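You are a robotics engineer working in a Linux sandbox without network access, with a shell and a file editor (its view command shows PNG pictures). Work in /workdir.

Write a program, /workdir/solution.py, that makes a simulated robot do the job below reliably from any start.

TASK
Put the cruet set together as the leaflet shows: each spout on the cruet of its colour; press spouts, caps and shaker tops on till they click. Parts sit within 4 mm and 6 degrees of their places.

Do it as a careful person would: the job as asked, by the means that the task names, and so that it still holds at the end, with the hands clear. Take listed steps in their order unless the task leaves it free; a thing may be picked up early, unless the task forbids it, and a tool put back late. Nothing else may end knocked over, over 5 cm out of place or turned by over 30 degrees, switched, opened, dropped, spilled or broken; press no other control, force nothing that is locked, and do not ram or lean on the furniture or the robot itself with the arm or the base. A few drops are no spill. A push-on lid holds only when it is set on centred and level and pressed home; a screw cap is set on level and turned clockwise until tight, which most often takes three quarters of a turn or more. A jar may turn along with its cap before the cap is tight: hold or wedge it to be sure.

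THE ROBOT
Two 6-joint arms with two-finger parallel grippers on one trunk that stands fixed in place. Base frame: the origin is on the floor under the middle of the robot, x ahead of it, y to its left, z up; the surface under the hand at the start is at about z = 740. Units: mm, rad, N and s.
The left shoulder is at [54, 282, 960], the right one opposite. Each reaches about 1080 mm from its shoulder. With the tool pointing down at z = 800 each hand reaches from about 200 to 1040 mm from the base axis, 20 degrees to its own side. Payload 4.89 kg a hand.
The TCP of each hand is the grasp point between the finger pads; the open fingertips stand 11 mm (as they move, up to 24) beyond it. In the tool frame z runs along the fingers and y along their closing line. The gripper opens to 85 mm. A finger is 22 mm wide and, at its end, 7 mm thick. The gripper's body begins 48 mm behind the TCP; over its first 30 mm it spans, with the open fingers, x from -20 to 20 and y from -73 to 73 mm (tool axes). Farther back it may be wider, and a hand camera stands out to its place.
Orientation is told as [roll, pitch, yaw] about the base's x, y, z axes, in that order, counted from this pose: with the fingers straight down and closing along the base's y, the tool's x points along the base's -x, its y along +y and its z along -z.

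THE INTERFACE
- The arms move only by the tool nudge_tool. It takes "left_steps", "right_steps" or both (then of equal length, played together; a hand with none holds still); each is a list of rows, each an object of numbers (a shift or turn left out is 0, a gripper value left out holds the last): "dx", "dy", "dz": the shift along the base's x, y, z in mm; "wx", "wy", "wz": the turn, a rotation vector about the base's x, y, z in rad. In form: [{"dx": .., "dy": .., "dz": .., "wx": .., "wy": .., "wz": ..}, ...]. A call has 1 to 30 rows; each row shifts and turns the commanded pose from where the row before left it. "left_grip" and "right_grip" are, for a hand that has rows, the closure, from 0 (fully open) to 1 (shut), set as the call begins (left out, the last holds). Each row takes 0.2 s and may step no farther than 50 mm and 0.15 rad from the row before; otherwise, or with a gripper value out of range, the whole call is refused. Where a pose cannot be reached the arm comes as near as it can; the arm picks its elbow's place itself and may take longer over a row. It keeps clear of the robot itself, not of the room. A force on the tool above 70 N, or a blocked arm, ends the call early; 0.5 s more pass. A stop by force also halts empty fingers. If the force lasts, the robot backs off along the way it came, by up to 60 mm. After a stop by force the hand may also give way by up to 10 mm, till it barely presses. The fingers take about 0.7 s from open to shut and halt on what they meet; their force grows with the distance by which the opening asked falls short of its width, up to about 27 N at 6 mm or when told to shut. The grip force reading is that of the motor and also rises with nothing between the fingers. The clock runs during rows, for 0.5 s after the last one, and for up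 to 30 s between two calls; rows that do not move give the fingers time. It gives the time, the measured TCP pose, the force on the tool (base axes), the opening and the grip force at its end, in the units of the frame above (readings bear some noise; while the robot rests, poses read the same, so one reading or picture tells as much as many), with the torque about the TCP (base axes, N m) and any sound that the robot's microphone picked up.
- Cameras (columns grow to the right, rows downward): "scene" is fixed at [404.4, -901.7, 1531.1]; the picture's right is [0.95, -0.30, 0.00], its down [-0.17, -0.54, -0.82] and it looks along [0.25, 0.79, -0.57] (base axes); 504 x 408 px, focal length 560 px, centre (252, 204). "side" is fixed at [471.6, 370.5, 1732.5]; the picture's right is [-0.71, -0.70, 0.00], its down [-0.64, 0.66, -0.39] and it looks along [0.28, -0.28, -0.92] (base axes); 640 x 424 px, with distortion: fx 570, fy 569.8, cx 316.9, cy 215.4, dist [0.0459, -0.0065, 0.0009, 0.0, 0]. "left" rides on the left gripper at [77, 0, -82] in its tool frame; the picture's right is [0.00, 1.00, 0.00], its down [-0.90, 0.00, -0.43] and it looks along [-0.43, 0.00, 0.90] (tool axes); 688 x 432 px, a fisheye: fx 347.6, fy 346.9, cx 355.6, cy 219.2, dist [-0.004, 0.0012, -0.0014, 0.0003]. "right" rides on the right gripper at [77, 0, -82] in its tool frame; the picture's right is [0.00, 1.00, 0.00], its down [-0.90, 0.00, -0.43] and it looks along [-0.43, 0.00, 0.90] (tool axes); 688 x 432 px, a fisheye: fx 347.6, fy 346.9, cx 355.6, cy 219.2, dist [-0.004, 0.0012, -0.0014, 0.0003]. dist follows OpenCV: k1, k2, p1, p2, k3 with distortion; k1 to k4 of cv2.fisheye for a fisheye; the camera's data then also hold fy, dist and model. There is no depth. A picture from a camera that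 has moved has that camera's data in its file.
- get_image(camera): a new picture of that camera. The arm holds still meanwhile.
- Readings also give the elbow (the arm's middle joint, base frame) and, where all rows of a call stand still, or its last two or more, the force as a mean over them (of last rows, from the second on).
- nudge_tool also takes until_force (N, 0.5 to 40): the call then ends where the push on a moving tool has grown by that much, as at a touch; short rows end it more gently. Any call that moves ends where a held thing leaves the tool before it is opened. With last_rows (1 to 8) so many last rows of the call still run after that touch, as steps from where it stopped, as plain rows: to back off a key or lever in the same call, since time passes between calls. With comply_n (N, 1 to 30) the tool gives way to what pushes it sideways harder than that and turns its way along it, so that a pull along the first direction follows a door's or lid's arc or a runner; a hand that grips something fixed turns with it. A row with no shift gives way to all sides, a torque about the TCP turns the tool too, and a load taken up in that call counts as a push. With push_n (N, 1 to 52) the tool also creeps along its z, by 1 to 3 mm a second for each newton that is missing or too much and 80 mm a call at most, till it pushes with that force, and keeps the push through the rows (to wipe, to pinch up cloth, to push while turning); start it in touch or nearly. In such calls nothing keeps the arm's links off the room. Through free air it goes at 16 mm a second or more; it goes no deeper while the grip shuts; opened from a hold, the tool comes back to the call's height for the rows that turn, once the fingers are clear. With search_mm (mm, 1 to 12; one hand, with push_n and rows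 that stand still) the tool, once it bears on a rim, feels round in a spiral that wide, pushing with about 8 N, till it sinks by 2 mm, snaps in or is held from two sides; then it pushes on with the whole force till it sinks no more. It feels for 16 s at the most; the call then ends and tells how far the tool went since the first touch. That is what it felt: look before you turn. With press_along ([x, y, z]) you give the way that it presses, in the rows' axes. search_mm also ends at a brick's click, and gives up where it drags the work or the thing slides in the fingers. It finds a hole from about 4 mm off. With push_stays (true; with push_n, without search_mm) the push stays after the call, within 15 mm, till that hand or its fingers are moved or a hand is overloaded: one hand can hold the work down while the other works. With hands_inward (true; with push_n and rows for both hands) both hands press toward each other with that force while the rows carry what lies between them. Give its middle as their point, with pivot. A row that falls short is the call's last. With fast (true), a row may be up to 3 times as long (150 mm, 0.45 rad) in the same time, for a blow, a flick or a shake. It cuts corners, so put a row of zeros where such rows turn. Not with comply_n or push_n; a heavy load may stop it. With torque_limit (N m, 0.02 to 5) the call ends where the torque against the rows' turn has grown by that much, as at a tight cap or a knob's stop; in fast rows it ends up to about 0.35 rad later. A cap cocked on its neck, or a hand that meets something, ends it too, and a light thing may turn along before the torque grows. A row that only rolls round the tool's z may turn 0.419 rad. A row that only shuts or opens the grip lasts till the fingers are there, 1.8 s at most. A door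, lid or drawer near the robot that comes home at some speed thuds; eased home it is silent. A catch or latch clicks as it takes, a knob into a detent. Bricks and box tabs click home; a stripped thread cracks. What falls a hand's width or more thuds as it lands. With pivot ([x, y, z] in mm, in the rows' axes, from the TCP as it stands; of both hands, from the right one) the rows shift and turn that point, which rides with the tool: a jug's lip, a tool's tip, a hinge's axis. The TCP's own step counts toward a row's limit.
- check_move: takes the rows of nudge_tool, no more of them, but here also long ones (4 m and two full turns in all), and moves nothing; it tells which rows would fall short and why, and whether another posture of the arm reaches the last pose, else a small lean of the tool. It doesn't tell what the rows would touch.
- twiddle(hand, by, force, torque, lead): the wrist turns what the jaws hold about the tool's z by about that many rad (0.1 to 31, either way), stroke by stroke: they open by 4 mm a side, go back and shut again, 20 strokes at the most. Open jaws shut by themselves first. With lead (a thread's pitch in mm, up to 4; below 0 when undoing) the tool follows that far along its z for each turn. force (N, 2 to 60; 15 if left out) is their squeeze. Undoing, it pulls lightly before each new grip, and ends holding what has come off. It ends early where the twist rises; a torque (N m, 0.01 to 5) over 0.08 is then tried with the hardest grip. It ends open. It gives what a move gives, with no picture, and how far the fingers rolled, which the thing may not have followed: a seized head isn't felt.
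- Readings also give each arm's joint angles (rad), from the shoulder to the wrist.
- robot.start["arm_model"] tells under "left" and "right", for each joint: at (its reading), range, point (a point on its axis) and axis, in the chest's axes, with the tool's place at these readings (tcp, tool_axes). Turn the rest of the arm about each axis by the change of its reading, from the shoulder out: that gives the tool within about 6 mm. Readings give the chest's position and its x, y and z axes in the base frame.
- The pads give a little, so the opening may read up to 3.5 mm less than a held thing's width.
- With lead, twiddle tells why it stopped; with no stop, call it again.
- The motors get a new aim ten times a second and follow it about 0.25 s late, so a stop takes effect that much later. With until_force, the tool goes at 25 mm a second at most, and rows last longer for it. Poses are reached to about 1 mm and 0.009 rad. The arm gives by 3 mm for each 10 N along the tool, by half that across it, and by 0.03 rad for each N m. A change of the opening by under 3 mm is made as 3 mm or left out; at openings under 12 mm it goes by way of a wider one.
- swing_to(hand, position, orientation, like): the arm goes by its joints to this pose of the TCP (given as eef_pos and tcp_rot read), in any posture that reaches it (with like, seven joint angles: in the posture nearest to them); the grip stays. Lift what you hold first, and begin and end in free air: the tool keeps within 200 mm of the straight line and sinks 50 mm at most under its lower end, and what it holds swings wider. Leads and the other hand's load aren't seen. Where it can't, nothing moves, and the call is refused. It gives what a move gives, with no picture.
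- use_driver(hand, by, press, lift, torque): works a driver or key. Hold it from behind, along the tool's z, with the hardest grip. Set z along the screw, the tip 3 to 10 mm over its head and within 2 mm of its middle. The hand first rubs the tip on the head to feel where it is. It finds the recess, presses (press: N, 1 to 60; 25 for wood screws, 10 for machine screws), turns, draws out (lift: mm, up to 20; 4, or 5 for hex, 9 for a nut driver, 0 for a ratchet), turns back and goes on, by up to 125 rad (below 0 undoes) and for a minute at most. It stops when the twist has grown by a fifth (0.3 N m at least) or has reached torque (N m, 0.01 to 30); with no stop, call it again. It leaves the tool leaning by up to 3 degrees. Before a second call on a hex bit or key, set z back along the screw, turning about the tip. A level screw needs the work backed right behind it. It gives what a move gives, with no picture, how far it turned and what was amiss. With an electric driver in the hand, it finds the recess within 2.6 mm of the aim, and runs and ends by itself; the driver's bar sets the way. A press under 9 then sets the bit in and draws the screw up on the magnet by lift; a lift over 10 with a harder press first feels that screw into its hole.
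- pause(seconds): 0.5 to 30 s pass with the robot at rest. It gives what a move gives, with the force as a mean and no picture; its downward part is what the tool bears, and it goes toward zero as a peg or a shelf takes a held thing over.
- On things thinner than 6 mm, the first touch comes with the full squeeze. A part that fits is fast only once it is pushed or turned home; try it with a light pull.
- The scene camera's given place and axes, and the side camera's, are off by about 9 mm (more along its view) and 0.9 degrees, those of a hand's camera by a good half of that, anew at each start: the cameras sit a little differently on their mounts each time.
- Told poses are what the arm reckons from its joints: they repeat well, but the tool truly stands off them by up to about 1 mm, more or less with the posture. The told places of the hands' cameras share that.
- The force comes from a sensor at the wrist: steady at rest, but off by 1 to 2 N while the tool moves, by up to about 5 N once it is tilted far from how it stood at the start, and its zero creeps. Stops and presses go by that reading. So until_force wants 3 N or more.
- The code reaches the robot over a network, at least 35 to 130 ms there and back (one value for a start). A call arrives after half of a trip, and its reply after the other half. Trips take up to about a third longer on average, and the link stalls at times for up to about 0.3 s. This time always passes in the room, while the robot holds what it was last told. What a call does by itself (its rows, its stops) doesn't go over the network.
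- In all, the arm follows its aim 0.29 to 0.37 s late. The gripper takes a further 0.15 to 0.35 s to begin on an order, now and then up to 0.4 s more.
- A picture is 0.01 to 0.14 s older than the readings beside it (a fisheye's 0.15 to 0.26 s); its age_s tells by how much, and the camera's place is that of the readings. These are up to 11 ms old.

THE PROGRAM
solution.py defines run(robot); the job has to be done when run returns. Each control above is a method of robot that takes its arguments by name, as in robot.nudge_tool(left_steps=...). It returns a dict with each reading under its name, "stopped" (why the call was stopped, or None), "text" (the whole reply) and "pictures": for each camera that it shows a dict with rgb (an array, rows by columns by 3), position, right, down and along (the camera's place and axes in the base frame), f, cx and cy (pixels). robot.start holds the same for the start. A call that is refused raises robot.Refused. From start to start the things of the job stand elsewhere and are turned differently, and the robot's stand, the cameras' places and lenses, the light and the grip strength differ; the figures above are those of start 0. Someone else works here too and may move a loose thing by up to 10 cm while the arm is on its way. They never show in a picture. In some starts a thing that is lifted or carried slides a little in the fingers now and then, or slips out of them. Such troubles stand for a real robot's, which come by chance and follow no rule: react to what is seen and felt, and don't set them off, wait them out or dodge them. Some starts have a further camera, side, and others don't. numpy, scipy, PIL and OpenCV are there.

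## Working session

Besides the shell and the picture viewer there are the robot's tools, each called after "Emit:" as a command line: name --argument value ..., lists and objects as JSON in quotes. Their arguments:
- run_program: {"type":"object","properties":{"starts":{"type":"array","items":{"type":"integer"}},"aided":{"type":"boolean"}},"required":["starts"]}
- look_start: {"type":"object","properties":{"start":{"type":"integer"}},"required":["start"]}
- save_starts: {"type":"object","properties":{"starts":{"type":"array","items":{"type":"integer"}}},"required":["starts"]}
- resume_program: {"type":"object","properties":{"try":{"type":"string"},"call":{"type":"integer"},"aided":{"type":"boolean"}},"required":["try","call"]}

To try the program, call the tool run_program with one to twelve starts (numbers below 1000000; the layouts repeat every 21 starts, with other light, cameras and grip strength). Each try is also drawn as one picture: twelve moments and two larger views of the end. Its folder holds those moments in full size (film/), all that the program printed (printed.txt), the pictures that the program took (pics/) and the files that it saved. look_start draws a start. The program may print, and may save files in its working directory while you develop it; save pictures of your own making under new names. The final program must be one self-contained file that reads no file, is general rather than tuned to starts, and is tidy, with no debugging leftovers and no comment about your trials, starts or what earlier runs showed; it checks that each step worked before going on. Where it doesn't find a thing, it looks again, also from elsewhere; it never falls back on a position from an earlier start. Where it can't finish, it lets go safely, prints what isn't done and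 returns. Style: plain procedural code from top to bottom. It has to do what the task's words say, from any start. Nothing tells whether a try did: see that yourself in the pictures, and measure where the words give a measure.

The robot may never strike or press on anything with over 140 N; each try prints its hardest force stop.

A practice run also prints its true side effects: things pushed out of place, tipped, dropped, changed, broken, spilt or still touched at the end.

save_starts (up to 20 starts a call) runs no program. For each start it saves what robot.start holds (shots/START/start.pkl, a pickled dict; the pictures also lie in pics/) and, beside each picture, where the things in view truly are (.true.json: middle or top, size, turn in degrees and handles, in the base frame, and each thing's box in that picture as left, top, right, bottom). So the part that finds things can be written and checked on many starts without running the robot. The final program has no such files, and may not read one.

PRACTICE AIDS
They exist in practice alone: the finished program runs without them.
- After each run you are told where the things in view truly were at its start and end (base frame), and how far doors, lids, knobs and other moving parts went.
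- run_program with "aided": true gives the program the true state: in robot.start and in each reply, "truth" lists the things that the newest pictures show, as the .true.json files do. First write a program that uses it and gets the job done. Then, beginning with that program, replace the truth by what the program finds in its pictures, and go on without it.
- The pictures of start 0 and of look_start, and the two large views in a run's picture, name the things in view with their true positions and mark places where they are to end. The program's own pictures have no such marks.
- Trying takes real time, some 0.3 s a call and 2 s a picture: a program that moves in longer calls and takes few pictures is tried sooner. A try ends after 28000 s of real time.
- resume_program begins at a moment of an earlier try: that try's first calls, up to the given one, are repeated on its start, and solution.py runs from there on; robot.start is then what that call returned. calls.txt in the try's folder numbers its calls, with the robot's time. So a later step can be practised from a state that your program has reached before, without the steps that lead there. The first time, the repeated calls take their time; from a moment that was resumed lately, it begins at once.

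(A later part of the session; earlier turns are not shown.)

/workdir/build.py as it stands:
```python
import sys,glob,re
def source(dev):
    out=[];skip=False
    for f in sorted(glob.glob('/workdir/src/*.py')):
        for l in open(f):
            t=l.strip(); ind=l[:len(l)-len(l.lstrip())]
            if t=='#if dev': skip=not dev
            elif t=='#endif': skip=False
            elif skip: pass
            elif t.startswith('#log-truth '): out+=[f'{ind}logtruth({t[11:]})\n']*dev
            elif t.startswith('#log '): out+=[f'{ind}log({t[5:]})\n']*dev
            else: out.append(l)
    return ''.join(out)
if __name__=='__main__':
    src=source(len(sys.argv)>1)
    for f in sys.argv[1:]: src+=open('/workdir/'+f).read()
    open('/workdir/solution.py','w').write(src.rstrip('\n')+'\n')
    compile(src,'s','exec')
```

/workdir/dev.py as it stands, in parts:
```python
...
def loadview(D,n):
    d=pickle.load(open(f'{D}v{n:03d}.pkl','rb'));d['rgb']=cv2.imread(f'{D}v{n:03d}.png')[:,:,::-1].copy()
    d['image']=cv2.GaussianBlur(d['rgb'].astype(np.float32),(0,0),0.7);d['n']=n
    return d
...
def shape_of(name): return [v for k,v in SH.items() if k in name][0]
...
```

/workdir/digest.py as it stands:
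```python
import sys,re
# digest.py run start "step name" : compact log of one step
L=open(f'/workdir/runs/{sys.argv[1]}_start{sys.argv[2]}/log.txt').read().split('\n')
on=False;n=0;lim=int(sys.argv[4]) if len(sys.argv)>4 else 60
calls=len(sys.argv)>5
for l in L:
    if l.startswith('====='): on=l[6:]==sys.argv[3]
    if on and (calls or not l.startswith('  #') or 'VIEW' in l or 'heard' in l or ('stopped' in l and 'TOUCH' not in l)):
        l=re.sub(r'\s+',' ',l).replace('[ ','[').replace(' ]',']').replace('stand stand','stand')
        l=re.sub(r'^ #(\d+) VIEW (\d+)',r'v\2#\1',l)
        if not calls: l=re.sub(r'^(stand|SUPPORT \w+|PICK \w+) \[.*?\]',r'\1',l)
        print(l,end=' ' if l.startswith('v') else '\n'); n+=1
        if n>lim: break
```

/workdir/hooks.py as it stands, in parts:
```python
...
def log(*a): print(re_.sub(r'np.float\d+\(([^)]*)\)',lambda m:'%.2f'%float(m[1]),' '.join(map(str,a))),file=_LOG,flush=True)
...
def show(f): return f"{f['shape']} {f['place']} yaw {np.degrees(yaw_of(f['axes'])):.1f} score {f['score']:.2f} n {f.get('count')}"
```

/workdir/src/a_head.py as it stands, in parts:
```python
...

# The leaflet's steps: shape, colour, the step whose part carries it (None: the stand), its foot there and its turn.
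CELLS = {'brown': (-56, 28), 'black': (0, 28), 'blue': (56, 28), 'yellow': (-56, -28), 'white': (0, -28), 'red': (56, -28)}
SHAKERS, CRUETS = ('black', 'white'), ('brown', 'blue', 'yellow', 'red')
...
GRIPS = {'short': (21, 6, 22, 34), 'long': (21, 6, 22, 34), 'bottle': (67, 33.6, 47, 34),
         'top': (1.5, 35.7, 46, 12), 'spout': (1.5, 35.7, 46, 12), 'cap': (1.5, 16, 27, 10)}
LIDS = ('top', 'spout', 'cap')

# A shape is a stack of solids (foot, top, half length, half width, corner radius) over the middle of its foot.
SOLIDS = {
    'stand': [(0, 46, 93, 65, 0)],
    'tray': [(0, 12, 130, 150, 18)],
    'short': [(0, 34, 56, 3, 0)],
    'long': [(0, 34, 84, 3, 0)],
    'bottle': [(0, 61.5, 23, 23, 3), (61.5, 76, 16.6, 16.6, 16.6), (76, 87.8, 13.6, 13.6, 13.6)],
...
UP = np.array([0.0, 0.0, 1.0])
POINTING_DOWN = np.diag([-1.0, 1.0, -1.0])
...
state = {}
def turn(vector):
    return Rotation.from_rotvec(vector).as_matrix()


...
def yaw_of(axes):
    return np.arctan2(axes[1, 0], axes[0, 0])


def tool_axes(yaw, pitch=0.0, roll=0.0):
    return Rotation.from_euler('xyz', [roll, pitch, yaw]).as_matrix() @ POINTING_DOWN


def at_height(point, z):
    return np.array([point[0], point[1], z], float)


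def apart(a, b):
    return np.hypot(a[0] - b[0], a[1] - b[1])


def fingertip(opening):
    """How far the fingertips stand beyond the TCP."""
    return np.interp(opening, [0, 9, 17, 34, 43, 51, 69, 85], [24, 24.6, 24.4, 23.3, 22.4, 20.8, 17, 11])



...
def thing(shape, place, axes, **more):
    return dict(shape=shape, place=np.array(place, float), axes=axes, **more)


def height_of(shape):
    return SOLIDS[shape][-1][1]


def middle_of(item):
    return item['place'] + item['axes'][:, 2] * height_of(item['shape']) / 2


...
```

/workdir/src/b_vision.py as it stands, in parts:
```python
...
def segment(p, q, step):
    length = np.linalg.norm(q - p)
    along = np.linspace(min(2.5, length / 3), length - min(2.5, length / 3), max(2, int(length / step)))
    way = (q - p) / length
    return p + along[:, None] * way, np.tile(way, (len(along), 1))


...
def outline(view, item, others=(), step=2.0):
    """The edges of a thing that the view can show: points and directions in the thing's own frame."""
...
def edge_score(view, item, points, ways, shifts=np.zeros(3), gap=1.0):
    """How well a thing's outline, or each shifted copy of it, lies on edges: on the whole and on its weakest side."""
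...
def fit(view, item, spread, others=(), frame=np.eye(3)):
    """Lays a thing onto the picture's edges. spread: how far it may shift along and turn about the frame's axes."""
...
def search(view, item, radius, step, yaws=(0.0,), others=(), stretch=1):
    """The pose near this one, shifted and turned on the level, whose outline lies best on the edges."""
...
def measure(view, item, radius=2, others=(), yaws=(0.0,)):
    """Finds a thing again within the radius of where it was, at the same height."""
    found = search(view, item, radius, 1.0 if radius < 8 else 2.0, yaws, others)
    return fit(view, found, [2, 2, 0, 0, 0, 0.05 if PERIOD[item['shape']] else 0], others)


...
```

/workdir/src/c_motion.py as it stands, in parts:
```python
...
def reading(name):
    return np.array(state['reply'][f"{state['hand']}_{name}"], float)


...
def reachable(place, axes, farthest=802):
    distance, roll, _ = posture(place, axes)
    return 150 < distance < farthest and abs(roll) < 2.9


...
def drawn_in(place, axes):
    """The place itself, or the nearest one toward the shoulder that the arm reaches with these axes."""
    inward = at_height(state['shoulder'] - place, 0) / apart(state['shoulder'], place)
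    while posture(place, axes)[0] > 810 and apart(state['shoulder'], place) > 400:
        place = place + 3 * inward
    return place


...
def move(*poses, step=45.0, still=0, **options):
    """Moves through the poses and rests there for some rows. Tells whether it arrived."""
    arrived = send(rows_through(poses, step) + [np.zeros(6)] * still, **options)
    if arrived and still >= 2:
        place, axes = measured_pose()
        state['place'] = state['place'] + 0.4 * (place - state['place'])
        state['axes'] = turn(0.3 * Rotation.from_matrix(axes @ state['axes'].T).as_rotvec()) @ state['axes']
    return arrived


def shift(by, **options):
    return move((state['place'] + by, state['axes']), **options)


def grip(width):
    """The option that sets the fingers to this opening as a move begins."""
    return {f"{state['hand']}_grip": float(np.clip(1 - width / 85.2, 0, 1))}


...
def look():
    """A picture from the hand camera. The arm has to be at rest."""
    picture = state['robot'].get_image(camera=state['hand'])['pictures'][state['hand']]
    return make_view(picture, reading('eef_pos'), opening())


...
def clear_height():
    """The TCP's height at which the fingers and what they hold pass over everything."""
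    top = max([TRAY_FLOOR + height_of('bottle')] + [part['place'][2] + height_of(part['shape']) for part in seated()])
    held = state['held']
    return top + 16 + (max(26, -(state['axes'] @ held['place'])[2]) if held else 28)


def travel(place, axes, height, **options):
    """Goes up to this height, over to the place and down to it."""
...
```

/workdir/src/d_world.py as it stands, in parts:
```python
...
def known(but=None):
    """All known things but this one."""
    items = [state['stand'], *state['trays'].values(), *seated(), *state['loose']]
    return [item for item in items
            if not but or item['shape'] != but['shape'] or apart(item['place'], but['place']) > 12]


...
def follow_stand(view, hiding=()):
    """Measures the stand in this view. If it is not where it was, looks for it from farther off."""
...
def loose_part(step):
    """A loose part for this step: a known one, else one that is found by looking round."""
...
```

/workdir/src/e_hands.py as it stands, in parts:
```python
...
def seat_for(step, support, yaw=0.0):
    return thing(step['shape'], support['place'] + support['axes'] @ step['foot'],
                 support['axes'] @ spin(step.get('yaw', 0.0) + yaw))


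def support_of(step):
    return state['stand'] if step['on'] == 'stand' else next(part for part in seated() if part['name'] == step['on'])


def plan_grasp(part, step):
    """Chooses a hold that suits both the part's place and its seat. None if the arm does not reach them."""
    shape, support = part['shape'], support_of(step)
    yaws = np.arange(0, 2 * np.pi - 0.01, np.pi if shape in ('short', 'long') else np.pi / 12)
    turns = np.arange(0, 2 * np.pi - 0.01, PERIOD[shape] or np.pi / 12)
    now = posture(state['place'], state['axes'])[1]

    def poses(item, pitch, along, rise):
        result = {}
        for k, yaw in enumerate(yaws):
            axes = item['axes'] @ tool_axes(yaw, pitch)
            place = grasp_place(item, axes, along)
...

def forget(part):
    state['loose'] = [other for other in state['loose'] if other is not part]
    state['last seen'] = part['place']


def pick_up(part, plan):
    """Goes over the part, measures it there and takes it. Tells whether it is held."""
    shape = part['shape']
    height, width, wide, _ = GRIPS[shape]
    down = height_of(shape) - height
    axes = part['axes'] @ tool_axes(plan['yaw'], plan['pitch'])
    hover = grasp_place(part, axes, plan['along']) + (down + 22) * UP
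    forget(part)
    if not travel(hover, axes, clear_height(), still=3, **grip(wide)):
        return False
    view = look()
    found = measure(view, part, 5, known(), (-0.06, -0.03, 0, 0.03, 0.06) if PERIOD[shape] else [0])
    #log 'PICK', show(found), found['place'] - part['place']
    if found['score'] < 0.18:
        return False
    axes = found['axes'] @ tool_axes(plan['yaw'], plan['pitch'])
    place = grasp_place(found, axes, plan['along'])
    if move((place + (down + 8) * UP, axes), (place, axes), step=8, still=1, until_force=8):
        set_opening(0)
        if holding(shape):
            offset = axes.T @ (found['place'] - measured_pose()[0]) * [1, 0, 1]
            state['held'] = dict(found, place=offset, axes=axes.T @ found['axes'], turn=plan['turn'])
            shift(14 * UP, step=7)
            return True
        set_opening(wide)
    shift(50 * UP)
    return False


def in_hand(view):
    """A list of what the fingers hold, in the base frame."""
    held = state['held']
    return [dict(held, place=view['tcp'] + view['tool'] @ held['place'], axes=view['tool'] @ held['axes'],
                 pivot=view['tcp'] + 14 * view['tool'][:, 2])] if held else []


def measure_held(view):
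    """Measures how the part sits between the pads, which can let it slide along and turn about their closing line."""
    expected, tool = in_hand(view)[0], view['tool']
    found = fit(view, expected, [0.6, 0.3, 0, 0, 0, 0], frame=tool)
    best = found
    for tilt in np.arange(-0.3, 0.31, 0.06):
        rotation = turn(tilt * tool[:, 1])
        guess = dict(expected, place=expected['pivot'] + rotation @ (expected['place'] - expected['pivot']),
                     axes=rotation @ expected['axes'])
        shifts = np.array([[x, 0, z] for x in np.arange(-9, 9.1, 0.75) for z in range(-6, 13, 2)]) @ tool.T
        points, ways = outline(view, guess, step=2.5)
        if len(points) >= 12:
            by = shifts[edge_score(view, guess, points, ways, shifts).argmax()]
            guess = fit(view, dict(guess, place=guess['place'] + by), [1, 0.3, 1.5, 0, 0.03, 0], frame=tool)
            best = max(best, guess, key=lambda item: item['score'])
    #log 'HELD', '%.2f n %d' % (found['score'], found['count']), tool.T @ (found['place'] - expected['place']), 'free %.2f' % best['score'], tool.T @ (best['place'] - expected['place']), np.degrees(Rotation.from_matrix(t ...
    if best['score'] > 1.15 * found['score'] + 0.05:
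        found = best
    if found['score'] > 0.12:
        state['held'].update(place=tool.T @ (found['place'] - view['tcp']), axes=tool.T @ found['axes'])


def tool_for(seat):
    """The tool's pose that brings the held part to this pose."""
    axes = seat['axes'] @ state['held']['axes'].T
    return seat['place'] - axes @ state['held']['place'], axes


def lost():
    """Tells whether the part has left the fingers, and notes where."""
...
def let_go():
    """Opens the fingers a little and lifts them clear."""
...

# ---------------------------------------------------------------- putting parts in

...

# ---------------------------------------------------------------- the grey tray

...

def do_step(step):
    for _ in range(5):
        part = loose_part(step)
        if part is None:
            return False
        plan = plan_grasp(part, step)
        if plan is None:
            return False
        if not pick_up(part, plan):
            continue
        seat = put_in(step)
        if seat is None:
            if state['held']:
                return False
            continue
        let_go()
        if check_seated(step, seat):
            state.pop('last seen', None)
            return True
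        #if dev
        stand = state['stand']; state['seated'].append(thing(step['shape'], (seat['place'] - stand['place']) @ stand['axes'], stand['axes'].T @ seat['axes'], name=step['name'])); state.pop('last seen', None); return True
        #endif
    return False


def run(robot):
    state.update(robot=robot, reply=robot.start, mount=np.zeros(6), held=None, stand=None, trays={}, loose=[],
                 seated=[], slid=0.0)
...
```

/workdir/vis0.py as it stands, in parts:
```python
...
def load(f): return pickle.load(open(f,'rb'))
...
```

View /workdir/v/a.png

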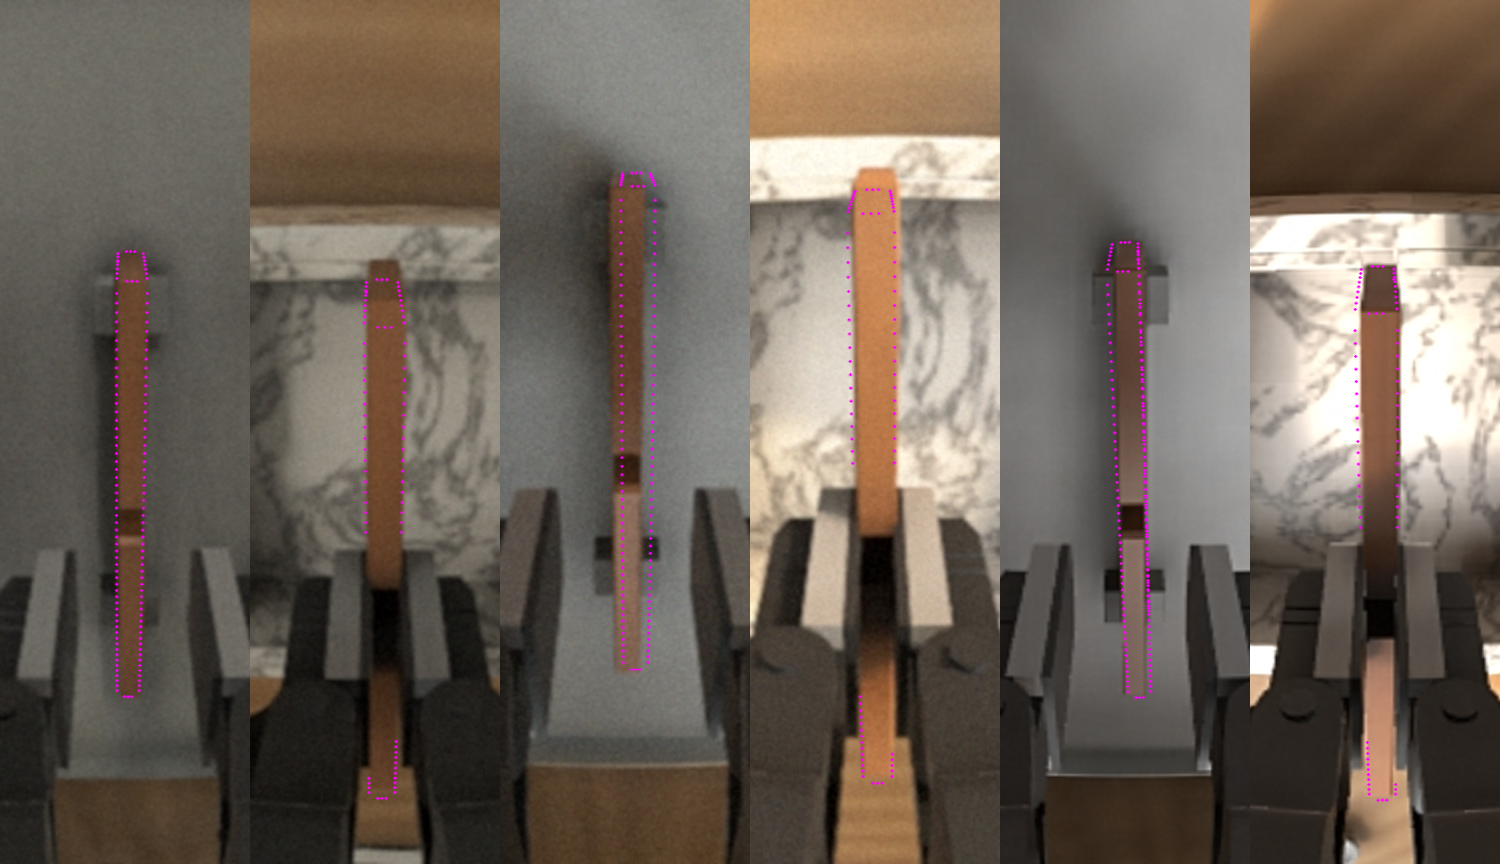

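```bash
cd /workdir && cat > inhand.py <<'EOF'
import sys,re; sys.path.insert(0,'/workdir')
from dev import *
import pickle,glob
def held_views(D):
    L=open(D+'log.txt').read().split('\n'); step=None; k=0
    for i,l in enumerate(L):
        if l.startswith('====='): step=l[6:]
        if l.startswith('PICK'): k=0
        if l.startswith('HELD'):
            yield step,int(L[i-1].split()[-1]),k,l; k+=1
def true_held(d):
    state.update(d['state']); e=in_hand(d)[0]
    T=[t for t in d['truth'] if np.linalg.norm(np.array(t['centre'])-middle_of(e))<16 and shape_of(t['name'])==e['shape']]
    return (T[0] if T else None),e
if __name__=='__main__':
  for D in sorted(glob.glob('/workdir/runs/%s_*/'%sys.argv[1])):
    out=[]
    for step,n,k,l in held_views(D):
        if k: continue
        d=pickle.load(open(f'{D}v{n:03d}.pkl','rb')); t,e=true_held(d)
        if t is None: continue
        dv=d['tool'].T@(np.array(t['centre'])-middle_of(e))
        if np.abs(dv).max()>1.7 or t['tilt']>1: out.append(f"{step[:9]}|v{n} {np.round(dv,1)} tilt {t['tilt']}")
    print(D[-13:],re.sub(' +',' ','; '.join(out)))
EOF
python3 inhand.py 010; python3 inhand.py 011; grep -l LOST runs/01[01]*/log.txt
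```

```text
s/010_start1/ short div|v13 [ 3.9 -0.1 -1.1] tilt 0; short div|v16 [ 3.2 -0.9 -0.2] tilt 0; long divi|v19 [-0.3 0.8 2.7] tilt 0; blue bott|v38 [-0.4 0.1 2.6] tilt 0
/010_start13/ 
s/010_start6/ short div|v13 [4.6 1.2 1. ] tilt 1; long divi|v19 [-0.9 0.1 2.8] tilt 2; yellow sp|v67 [-1.2 -0.6 -2.5] tilt 0
/011_start21/ 
/011_start22/ 
/011_start23/ 
/011_start24/ short div|v13 [ 4.1 -0.1 0.4] tilt 0
/011_start25/ short div|v16 [6.8 0. 0.8] tilt 0
/011_start26/ 
/011_start28/ 
/011_start29/ short div|v13 [-3.1 0. 0.6] tilt 1
/011_start30/ 
/011_start31/ 
/011_start32/ 
/011_start33/ short div|v13 [ 4.9 1. -0.2] tilt 0
```

```bash
cd /workdir; python3 digest.py 011 22 "short divider 2" 40 | grep -E "TOUCH|HELD" | cut -c1-90 | paste - - | sed 's/short divider 2//' ; python3 digest.py 011 23 "white shaker top" 30 | cut -c1-150 | grep -v PLAN;  python3 digest.py 011 32 "white shaker top" 18 | cut -c1-150 | grep -v PLAN
```

```text
v16#42 HELD 0.46 n 78 [0.23 0.5 0.] free 0.46 [-0.27 0.52 3.73] 0.6	TOUCH  34.1 [0.9 0.23 34.1]
v17#47 HELD 0.42 n 86 [0.1 0.06 -0.] free 0.42 [0.1 0.06 -0.] 0.0	TOUCH  32.1 [-0.21 0.14 32.1]
v18#52 HELD 0.40 n 87 [-0.52 -0.06 0.] free 0.42 [-3.34 -0.23 2.5] -13.3	TOUCH  35.9 [0.14 0.04 35.9]
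v19#57 HELD 0.40 n 86 [0.25 0.07 -0.] free 0.41 [-3.78 -0.1 0.02] -16.5	TOUCH  32.2 [0.18 0.08 32.2]
v20#62 HELD 0.38 n 87 [-0.29 0.03 0.] free 0.42 [-4.37 -0.16 -0.04] -16.6	TOUCH  30.7 [0.49 0.54 30.7]
v21#67 HELD 0.37 n 88 [-0.46 -0.05 -0.] free 0.44 [-4.49 -0.22 -0.2] -16.6	TOUCH  11.2 [-0.85 0.43 11.2]
v22#72 HELD 0.39 n 86 [-0.12 -0.04 0.] free 0.44 [-3.79 -0.2 -1.91] -16.7	TOUCH  12.3 [0.69 -0.04 12.3]
v23#77 HELD 0.39 n 85 [-0.05 -0.01 -0.] free 0.46 [-4.04 -0.24 -0.26] -16.9	TOUCH  28.0 [0.06 -0.49 28.]
v24#82 HELD 0.32 n 85 [-0.26 0.04 0.] free 0.46 [-8.73 -0.38 10.18] -13.5	TOUCH  25.6 [0.18 0.22 25.65]
===== white shaker top
v31#128 PICK top yaw 0.0 score 0.44 n 143 [0.78 0.3 0.]
v32#133 HELD 0.43 n 101 [-0.21 0.09 0.] free 0.44 [-0.19 0.1 -0.18] -0.9
SUPPORT bottle yaw 77.3 score 0.39 n 188 [-0.46 0.36 0.]
TOUCH white shaker top 9.7 [0.3 0.52 9.73]
PRESS 0.0 9.7 False
PRESS 0.9 4.1 False
PRESS 6.1 1.1 False
PRESS 12.1 0.9 False
PRESS 15.0 -0.8 False
PRESS 15.1 -3.2 False
PRESS 14.1 -6.3 False
v33#145 HELD -0.01 n 101 [-0.08 0. 0.] free 0.42 [-1.28 0.05 -7.18] -0.2
SUPPORT bottle yaw 76.7 score 0.36 n 188 [-0.64 0.02 0.]
TOUCH white shaker top 9.6 [0.37 -0.07 9.61]
PRESS 0.0 9.6 False
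PRESS 1.2 4.1 False
PRESS 7.6 1.3 False
PRESS 13.1 1.2 False
PRESS 15.4 -0.2 False
PRESS 15.2 -3.6 False
PRESS 15.1 -6.5 False
v34#157 HELD -0.00 n 95 [0.06 -0. 0.] free 0.42 [-1.6 0.04 -7.31] -1.1
SUPPORT bottle yaw 77.0 score 0.37 n 188 [-1.03 -0.21 0.]
TOUCH white shaker top 10.2 [0.41 -0.29 10.19]
PRESS 0.0 10.2 False
===== white shaker top
v32#136 PICK top yaw 0.0 score 0.32 n 144 [-1.44 -0.97 0.]
v33#141 HELD 0.39 n 104 [-0.73 0.07 -0.] free 0.39 [-0.73 0.07 -0.] 0.0
SUPPORT bottle yaw 59.9 score 0.37 n 187 [-0.26 -0.07 0.]
TOUCH white shaker top 1.2 [0.16 0.27 1.22]
PRESS 0.0 1.2 False
PRESS 10.0 0.8 False
PRESS 12.5 0.2 False
PRESS 12.1 -3.4 False
PRESS 15.7 -5.4 False
PRESS 12.5 -9.9 False
v34#152 HELD -0.09 n 104 [0.09 0. 0.] free 0.35 [-5.96 0.08 -7.73] -1.4
SUPPORT bottle yaw 59.7 score 0.35 n 186 [-0.73 0.21 0.]
TOUCH white shaker top 10.7 [0.09 0.21 10.69]
PRESS 0.0 10.7 False
```

```bash
cd /workdir && cat > pressstat.py <<'EOF'
import sys,re,glob
for D in sorted(glob.glob('/workdir/runs/%s_*/'%sys.argv[1])):
    L=open(D+'log.txt').read().split('\n'); out=[];cur=None
    for l in L:
        if l.startswith('TOUCH') and ('top' in l or 'spout' in l):
            w=l.split('[')[0].split(); cur=[('c' if 'cap' in l else 't' if 'top' in l else 's'),float(w[-1]),[]]; out.append(cur)
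        if l.startswith('PRESS') and cur: w=l.split(); cur[2].append((float(w[1]),float(w[2]),w[3]=='True'))
    if out: print(D[-8:],' '.join(f"{k}{t:.0f}:{max([p[0] for p in P if p[1]>5]+[0]):.0f}/{max([p[0] for p in P[:-1]]+[0]):.0f}>{P[-1][0]:.0f}{'' if P[-1][2] else 'X'}@{P[-1][1]:.0f}" for k,t,P in out[:14] if P))
EOF
python3 pressstat.py 011; grep -h -E "^(RESULT|SUPPORT)" runs/01[01]*/log.txt | python3 -c "
import sys,re,collections,numpy as np
d=collections.defaultdict(list)
for l in sys.stdin:
    m=re.search(r'(\w+) \[[^]]*\] yaw \S+ score (\S+) n \S+ \[([^]]*)\]',l); v=[float(x) for x in m[3].split()]
    f=re.search(r'free \[([^]]*)\]',l)
    d[l.split()[0],m[1]].append((float(m[2]),np.hypot(*v[:2]),float(f[1].split()[2]) if f else 0))
for k,v in d.items():
    v=np.array(v); print(k,len(v),'score',np.percentile(v[:,0],[0,10,50]).round(2),'off',np.percentile(v[:,1],[50,90,100]).round(1),'z',np.percentile(v[:,2],[0,50,100]).round(1))
"
```

```text
start21/ t1:0/13>16@-4 t2:0/15>19@-3 s1:0/14>20@-0 s1:0/10>14@0 s1:0/14>16@-1 s1:0/11>14@-0 c1:0/0>8@0 c4:0/13>15@-6 c1:0/0>8@0 c1:0/0>9@0
start23/ t10:0/15>15X@-7 t10:0/16>15@-3 t10:0/15>14X@-6 t10:0/15>15X@-6 t10:0/35>41X@-2 t12:0/32>37X@1 t2:0/32>38X@1 t8:5/33>43X@1
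start25/ t1:0/16>22@0 t1:0/15>18@0 s1:0/15>22@0 s1:0/16>22@-0 s10:0/16>21@-0 s1:0/14>19@-0 c0:0/0>0@0 c0:0/0>0@0 c14:23/19>23X@9 c2:0/0>11@1 c0:0/0>0@0
start26/ t1:0/14>17@-0 t1:0/14>17@-1 s1:0/14>19@-0 s1:0/10>15@-0 s1:0/14>17@0 s1:0/16>19@-0 c1:0/0>8@0 c1:0/0>9@0 c1:0/0>8@0 c1:0/0>9@0
start30/ t1:0/14>18@-0 t1:0/12>14X@-7 t10:0/13>17@-1 s1:0/13>16@-1 s1:0/14>17@-0 s1:0/13>17@-2 s10:0/18>18@-3 c1:0/0>7@-0 c2:0/0>8@0 c2:0/8>11@-0 c1:0/0>7@-0
start32/ t1:0/13>14X@-6 t11:0/13>15X@-7 t1:0/11>14@-1 t1:0/16>12X@-10 t11:8/21>17X@-7 t8:13/32>39X@-2 t17:28/22>28X@10 t6:24/20>24X@6 t11:22/16>22X@6 t9:27/22>27X@6 t10:25/17>25X@7 t9:28/19>28X@6 t9:23/14>23X@7
('RESULT', 'short') 20 score [0.25 0.27 0.35] off [1.1 1.5 2.3] z [-1.8  0.1  3.5]
('RESULT', 'long') 9 score [0.36 0.42 0.49] off [0.9 1.1 1.2] z [-1.7  1.1  1.7]
('RESULT', 'bottle') 46 score [0.25 0.28 0.34] off [0.6 1.  1.7] z [-1.4  0.9  2.7]
('SUPPORT', 'bottle') 67 score [-0.01  0.29  0.34] off [0.7 2.1 4. ] z [0. 0. 0.]
('RESULT', 'top') 16 score [0.3  0.33 0.42] off [0.7 1.2 1.4] z [-0.6 -0.1  0.6]
('RESULT', 'spout') 28 score [0.16 0.19 0.24] off [0.4 0.8 1.6] z [-1.  -0.2  0.5]
('SUPPORT', 'spout') 31 score [0.09 0.2  0.24] off [0.4 1.3 4.2] z [0. 0. 0.]
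('RESULT', 'cap') 28 score [0.26 0.34 0.4 ] off [0.4 0.6 1.4] z [0.1 0.8 1.4]
```

```bash
cd /workdir
cat > /tmp/t4.py <<'EOF'
import re,glob,numpy as np
E=[]
for f in sorted(glob.glob('/workdir/runs/01[01]*/log.txt')):
    L=open(f).read().split('\n')
    P=lambda l:np.array(eval(re.search(r' p=(\S+)',l)[1]))
    for i,l in enumerate(L):
        if l.startswith('TOUCH'):
            d=np.array([float(x) for x in re.search(r'\[(.*?)\]',l)[1].split()]); place=P(L[i-1])-d
            E.append(np.r_[(P(L[i-2])-place)[:2],d[:2]])
E=np.array(E); print(len(E),E.mean(0).round(2),E.std(0).round(2),np.percentile(np.hypot(E[:,0],E[:,1]),[50,90,99]).round(2),np.corrcoef(E.T)[0,2].round(2))
EOF
python3 /tmp/t4.py; grep -B4 -A2 "left the tool" runs/007_start0/log.txt | cut -c1-220 | head -12
```

```text
230 [0.   0.02 0.1  0.08] [0.34 0.33 0.36 0.35] [0.4  0.72 0.98] 0.57
```

```bash
cd /workdir && python3 - <<'EOF'
p='src/a_head.py'; s=open(p).read()
s=s.replace("LIDS = ('top', 'spout', 'cap')\n","DIVIDERS, LIDS = ('short', 'long'), ('top', 'spout', 'cap')\n")
s=s.replace("# The leaflet's steps: shape, colour, the step whose part carries it (None: the stand), its foot there and its turn.\n","# The leaflet: the cell of each bottle in the stand, and for each step the part, what carries it and its foot there.\n")
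open(p,'w').write(s)
import glob
for p in glob.glob('src/*.py'):
    s=open(p).read()
    s=s.replace(" in ('short', 'long')"," in DIVIDERS")
    open(p,'w').write(s)
p='src/b_vision.py'; s=open(p).read()
s=s.replace("along = np.linspace(min(2.5, length / 3), length - min(2.5, length / 3), max(2, int(length / step)))",
            "along = np.linspace(min(2.5, length / 4), length - min(2.5, length / 4), max(4, int(length / step)))")
open(p,'w').write(s)
p='src/c_motion.py'; s=open(p).read()
s=s.replace("0.4 * (place - state['place'])","0.6 * (place - state['place'])").replace("turn(0.3 * Rot","turn(0.5 * Rot")
open(p,'w').write(s)

p='src/e_hands.py'; s=open(p).read()
def cut(s,a,b,new):
    i=s.index(a); j=s.index(b,i); return s[:i]+new+s[j:]
s=s.replace('''    forget(part)
    if not travel(hover,''','''    if shape in DIVIDERS:
        hover += 50 * axes[:, 1] * np.sign(axes[:, 1] @ (state['shoulder'] - hover))
    forget(part)
    if not travel(hover,''')
s=s.replace('''    if move((place + (down + 8) * UP, axes), (place, axes), step=8, still=1, until_force=8):
''','''    move((place + (down + 8) * UP, axes), step=25, still=2)
    if move((place + (down + 3) * UP, axes), (place, axes), step=8, still=1, until_force=8):
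''')
s=s.replace("turn=plan['turn'])\n            shift","turn=plan['turn'], origin=found)\n            shift")
s=cut(s,'def measure_held','def tool_for','''def note_held(view, found):
    if found['score'] > 0.12:
        tool = view['tool']
        state['held'].update(place=tool.T @ (found['place'] - view['tcp']), axes=tool.T @ found['axes'])


def measure_divider(view, play):
    """Measures how far the held divider has slid lengthwise, which its ends show, and how it lies across."""
    expected = in_hand(view)[0]
    points, ways = outline(view, expected)
    ends = np.abs(ways[:, 1]) > 0.9
    slides = np.arange(-play, play + 0.1, 0.25)
    shifts = slides[:, None] * expected['axes'][:, 0]
    scores = edge_score(view, expected, points[ends], ways[ends], shifts) - 0.03 * (slides / play) ** 2 if ends.any() else 0
    guess = dict(expected, place=expected['place'] + shifts[np.argmax(scores - 1e-6 * slides ** 2)])
    found = fit(view, guess, [0.4, 0.5, 0.7, 0, 0, 0.006], frame=expected['axes'])
    #log 'HELD', '%.2f n %d' % (found['score'], found['count']), (found['place'] - expected['place']) @ expected['axes'], 'yaw', np.degrees(yaw_of(expected['axes'].T @ found['axes'])).round(2)
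    note_held(view, found)


def measure_held(view):
    """Measures how a bottle or lid sits between the pads, where it can slide and turn about their closing line."""
    expected, tool = in_hand(view)[0], view['tool']
    found = fit(view, expected, [0.6, 0.3, 0, 0, 0, 0], frame=tool)
    best = found
    for tilt in np.arange(-0.3, 0.31, 0.06):
        rotation = turn(tilt * tool[:, 1])
        guess = dict(expected, place=expected['pivot'] + rotation @ (expected['place'] - expected['pivot']),
                     axes=rotation @ expected['axes'])
        shifts = np.array([[x, 0, z] for x in np.arange(-9, 9.1, 0.75) for z in range(-8, 13, 2)]) @ tool.T
        points, ways = outline(view, guess, step=2.5)
        if len(points) >= 12:
            by = shifts[edge_score(view, guess, points, ways, shifts).argmax()]
            guess = fit(view, dict(guess, place=guess['place'] + by), [1, 0.3, 1.5, 0, 0.03, 0], frame=tool)
            best = max(best, guess, key=lambda item: item['score'])
    #log 'HELD', '%.2f n %d' % (found['score'], found['count']), tool.T @ (found['place'] - expected['place']), 'free %.2f' % best['score'], tool.T @ (best['place'] - expected['place']), np.degrees(Rotation.from_matrix(tool.T @ best['axes'] @ state['held']['axes'].T).as_rotvec()[1]).round(1)
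    note_held(view, best if best['score'] > 1.15 * found['score'] + 0.05 else found)


''')
s=cut(s,'# ---------------------------------------------------------------- putting parts in','# ---------------------------------------------------------------- the grey tray','''def put_back():
    """Stands the held part where it came from, a divider beside its clips."""
    origin = state['held']['origin']
    if origin['shape'] in DIVIDERS:
        across = origin['axes'][:, 1]
        origin = dict(origin, place=origin['place'] + 26 * across * np.sign(across @ (state['shoulder'] - origin['place'])))
    place, axes = tool_for(origin)
    travel(place + 25 * UP, axes, clear_height())
    move((place - 8 * UP, axes), step=5, until_force=6)
    if not lost():
        let_go()
        state['loose'].append(origin)


# ---------------------------------------------------------------- putting parts in

def clicked():
    return any(line.startswith('heard') and ('snap' in line or 'click' in line)
               for line in state['reply']['text'].split('\\n'))


def press(force, lowest):
    """Presses down harder and harder, till a click, this force or this height, then eases off. Tells if it clicked."""
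    idle = reading('wrist_force')[2]
    for _ in range(15):
        push = reading('wrist_force')[2] - idle
        #log 'PRESS', round(push, 1), round(reading('eef_pos')[2] - lowest, 1), clicked()
        if clicked() or push > force or reading('eef_pos')[2] < lowest:
            break
        shift(-np.clip(0.5 * (force - push), 3, 8 if push < 4 else 3) * UP, step=4)
    heard = clicked()
    if state['place'][2] < reading('eef_pos')[2] - 2:
        move((at_height(state['place'], reading('eef_pos')[2] - 0.5), state['axes']))
    return heard


def aim_at_seat(step, play):
    """Hovers by the seat with the part, and measures the part and what is to carry it. Gives the seat, or None."""
    shape, depth = step['shape'], GRIPS[step['shape']][3]
    for _ in range(3):
        place, axes = tool_for(seat_for(step, support_of(step), state['held']['turn']))
        hover = place + (depth + 12) * UP
        if shape in LIDS:
            hover = at_height(hover, max(hover[2], clear_height() - 6))
            hover -= at_height(axes[:, 0], 0) * (SOLIDS[shape][0][2] + 12)
        travel(drawn_in(hover, axes), axes, clear_height() if apart(state['place'], hover) > 45 else hover[2], still=3)
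        if lost():
            return None
        view = look()
        if shape in DIVIDERS:
            measure_divider(view, play)
        else:
            measure_held(view)
        if shape in LIDS:
            support = support_of(step)
            found = measure(view, support, 3, known(support) + in_hand(view))
            #log 'SUPPORT', show(found), found['place'] - support['place']
            if found['score'] > 0.15:
                return seat_for(step, found, state['held']['turn'])
        if follow_stand(view, in_hand(view)) and shape not in LIDS and apart(view['tcp'], reading('eef_pos')) < 2:
            return seat_for(step, state['stand'], state['held']['turn'])
    return None


def level_on_rim(step):
    """Presses the held divider on the stand's wall that runs the same way. This sets it level between the pads."""
    wall = (np.sign(step['foot'][0]) * 87, 0, 46)
    if step['shape'] == 'long':
        wall = (0, 59 * np.sign(state['stand']['axes'][:, 1] @ (state['shoulder'] - state['stand']['place'])), 46)
    rim = seat_for(dict(step, foot=wall), state['stand'], state['held']['turn'])
    place, axes = tool_for(rim)
    travel(place + 30 * UP, axes, place[2] + 35)
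    if not move((place - 14 * UP, axes), step=4, until_force=9) and not lost():
        #log 'LEVEL', reading('eef_pos') - place
        state['held']['place'] = state['held']['place'] - (reading('eef_pos')[2] - place[2]) * UP @ axes


def put_in(step):
    """Lowers the held part lightly into its seat. Gives the seat and whether the part is home, or None."""
    shape, depth = step['shape'], GRIPS[step['shape']][3]
    spacing = 0.7 if shape in DIVIDERS else 1.2
    for tries, aside in enumerate(((0, 0), (0, 0), (1, 0), (-1, 0), (0, 1), (0, -1))):
        seat = aim_at_seat(step, 8 if tries else 1.5)
        if seat is None:
            return None
        place, axes = tool_for(seat)
        place = place + spacing * seat['axes'] @ [*aside, 0]
        over = [(at_height(place, state['place'][2]), axes)] if shape in LIDS else []
        move(*over, (place + (depth + 9) * UP, axes), (place + (depth + 5) * UP, axes), step=15, still=2)
        move((place + (depth + 2) * UP, axes), (place - 5 * UP, axes), step=3.5, until_force=4)
        #log 'TOUCH', step['name'], (reading('eef_pos')[2] - place[2]).round(1), reading('eef_pos') - place
        home = shape in LIDS and not lost() and press(7, place[2] - 3)
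        if lost():
            return None
        short = reading('eef_pos')[2] - place[2]
        if home or short < 5.5:
            return seat, home or (shape not in LIDS and short < 1.5)
        move((at_height(state['place'], place[2] + depth + 10), axes), step=12)
        if shape in DIVIDERS and not lost():
            level_on_rim(step)
        if lost():
            return None
    return None


def check_seated(step, seat):
    """Looks at the part in its seat. Gives it as it was found there, or None."""
    view = look()
    follow_stand(view, [seat])
    found = measure(view, seat, 2, [] if step['shape'] in DIVIDERS else known())
    #log 'RESULT', step['name'], show(found), found['place'] - seat['place']
    return found if found['score'] > 0.13 else None


def press_home(part):
    """Presses on a part's top with shut fingers, a lid till it clicks. Tells whether it is home."""
    lid = part['shape'] in LIDS
    top = part['place'] + (height_of(part['shape']) + (part['shape'] in ('top', 'cap'))) * UP
    axes = tool_axes(yaw_of(state['axes'] @ POINTING_DOWN))
    if not reachable(top + 50 * UP, axes):
        axes = state['axes']
    edge = 9 * np.clip(axes[2, 0] / 0.14, -1, 1) * axes[:, 0]
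    place = top + edge - fingertip(0) * axes[:, 2] + 2 * abs(axes[2, 0]) * UP
    move((at_height(place, state['place'][2]), axes), still=2, **grip(12 * (part['shape'] == 'bottle')))
    move((place + 9 * UP, axes), (place + 3 * UP, axes), step=10, still=1)
    heard = press(34 if lid else 12, place[2] - 8)
    short = reading('eef_pos')[2] - place[2]
    #log 'PRESSED', heard, round(short, 1)
    move((drawn_in(place + 25 * UP, axes), axes))
    return heard if lid else abs(short) < 2.5


''')
s=cut(s,'def do_step','def run','''def do_step(step):
    for _ in range(4):
        part = loose_part(step)
        plan = part and plan_grasp(part, step)
        if not plan:
            return False
        if not pick_up(part, plan):
            continue
        result = put_in(step)
        if result is None:
            if state['held']:
                put_back()
            continue
        seat, home = result
        let_go()
        found = check_seated(step, seat)
        if found and (home or press_home(found) or press_home(found)):
            stand = state['stand']
            state['seated'].append(thing(step['shape'], (found['place'] - stand['place']) @ stand['axes'],
                                         stand['axes'].T @ found['axes'], name=step['name']))
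            state.pop('last seen', None)
            return True
        return False
    return False


''')
open(p,'w').write(s)
EOF
cat > /tmp/t5.py <<'EOF'
import sys,re; sys.path.insert(0,'/workdir')
from inhand import *
VERB[0]=False
rng=np.random.default_rng(0)
for D in sorted(glob.glob('/workdir/runs/01[01]_*/')):
    out=[]
    for step,n,k,l in held_views(D):
        if k or 'divider' not in step: continue
        v=loadview(D,n); t,e=true_held(v)
        if t is None: continue
        d=(np.array(t['centre'])-middle_of(e))@e['axes']
        res=[]
        for play,err in ((1.5,0),(8,4),(8,-4)):
            state['held']=dict(v['state']['held']); state['held']['place']=state['held']['place']+v['tool'].T@e['axes']@(d*[1,0,abs(d[2])>2]+[err,0,0])
            measure_divider(v,play); f=in_hand(v)[0]
            r=(middle_of(f)-t['centre'])@e['axes']; res.append('%.1f'%r[0])
        out.append(step[0]+':'+','.join(res)+' y%.1f/%.1f'%((middle_of(f)-middle_of(e))@e['axes'][:,1],np.degrees(yaw_of(e['axes'].T@f['axes']))))
    print(D[-8:],' | '.join(out))
EOF
python3 /tmp/t5.py
```

```text
_start1/ s:-0.4,-0.4,-0.4 y-0.0/-0.0 | s:-0.1,-0.1,-0.1 y0.0/0.0 | l:-1.0,0.2,-1.0 y-0.1/0.1
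start13/ s:-0.0,-0.0,-0.0 y0.2/-0.1 | s:0.6,0.6,0.6 y0.2/0.0 | l:-0.3,-3.9,-3.9 y-0.1/-0.4
_start6/ s:0.5,0.5,0.5 y0.2/0.1 | s:0.2,0.2,0.2 y-0.3/0.1 | l:-1.6,-1.8,-1.8 y-0.2/0.3
start21/ s:0.6,0.6,0.6 y0.0/0.3 | s:1.0,1.0,1.0 y-0.1/0.4 | l:-0.7,-0.7,-0.7 y0.3/0.3
start22/ s:0.2,0.2,0.2 y0.1/-0.5 | s:-0.2,-0.2,-0.2 y0.3/-0.3
start23/ s:0.8,0.8,-10.8 y0.2/0.0 | s:-0.2,6.6,-0.2 y-0.1/-0.1 | l:-0.8,-0.8,-0.8 y0.0/-0.2
start24/ s:0.1,0.1,0.1 y0.2/-0.1
start25/ s:1.2,1.3,1.2 y-0.1/0.1 | s:1.6,1.6,1.6 y-0.1/0.0 | l:0.2,-2.3,0.2 y0.2/0.2
start26/ s:0.3,0.3,0.3 y0.0/0.0 | s:0.3,0.3,0.3 y0.2/0.2 | l:1.1,1.1,1.1 y0.1/-0.1
start28/ s:-0.3,-0.3,-0.3 y-0.2/-0.2
start29/ s:-0.0,-0.0,-0.0 y0.4/-0.2
start30/ s:0.0,0.0,0.0 y0.2/-0.1 | s:-0.1,-0.1,-0.1 y-0.2/0.1 | l:-0.2,-0.2,-0.2 y-0.3/-0.3
start31/ s:0.2,0.3,0.2 y0.5/-0.1 | s:0.4,0.6,0.4 y-0.6/0.3
start32/ s:0.6,0.7,0.6 y-0.1/-0.1 | s:0.3,0.3,0.3 y-0.1/-0.2 | l:0.2,0.2,0.2 y-0.3/-0.0
start33/ s:1.3,1.4,-4.9 y0.2/-0.4
```

```bash
cd /workdir && sed -i 's/seat = aim_at_seat(step, 8 if tries else 1.5)/seat = aim_at_seat(step, 3 if tries else 1.25)/' src/e_hands.py
python3 build.py hooks.py && python3 -m pyflakes solution.py 2>/dev/null | head
```

```text
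(no output)
```

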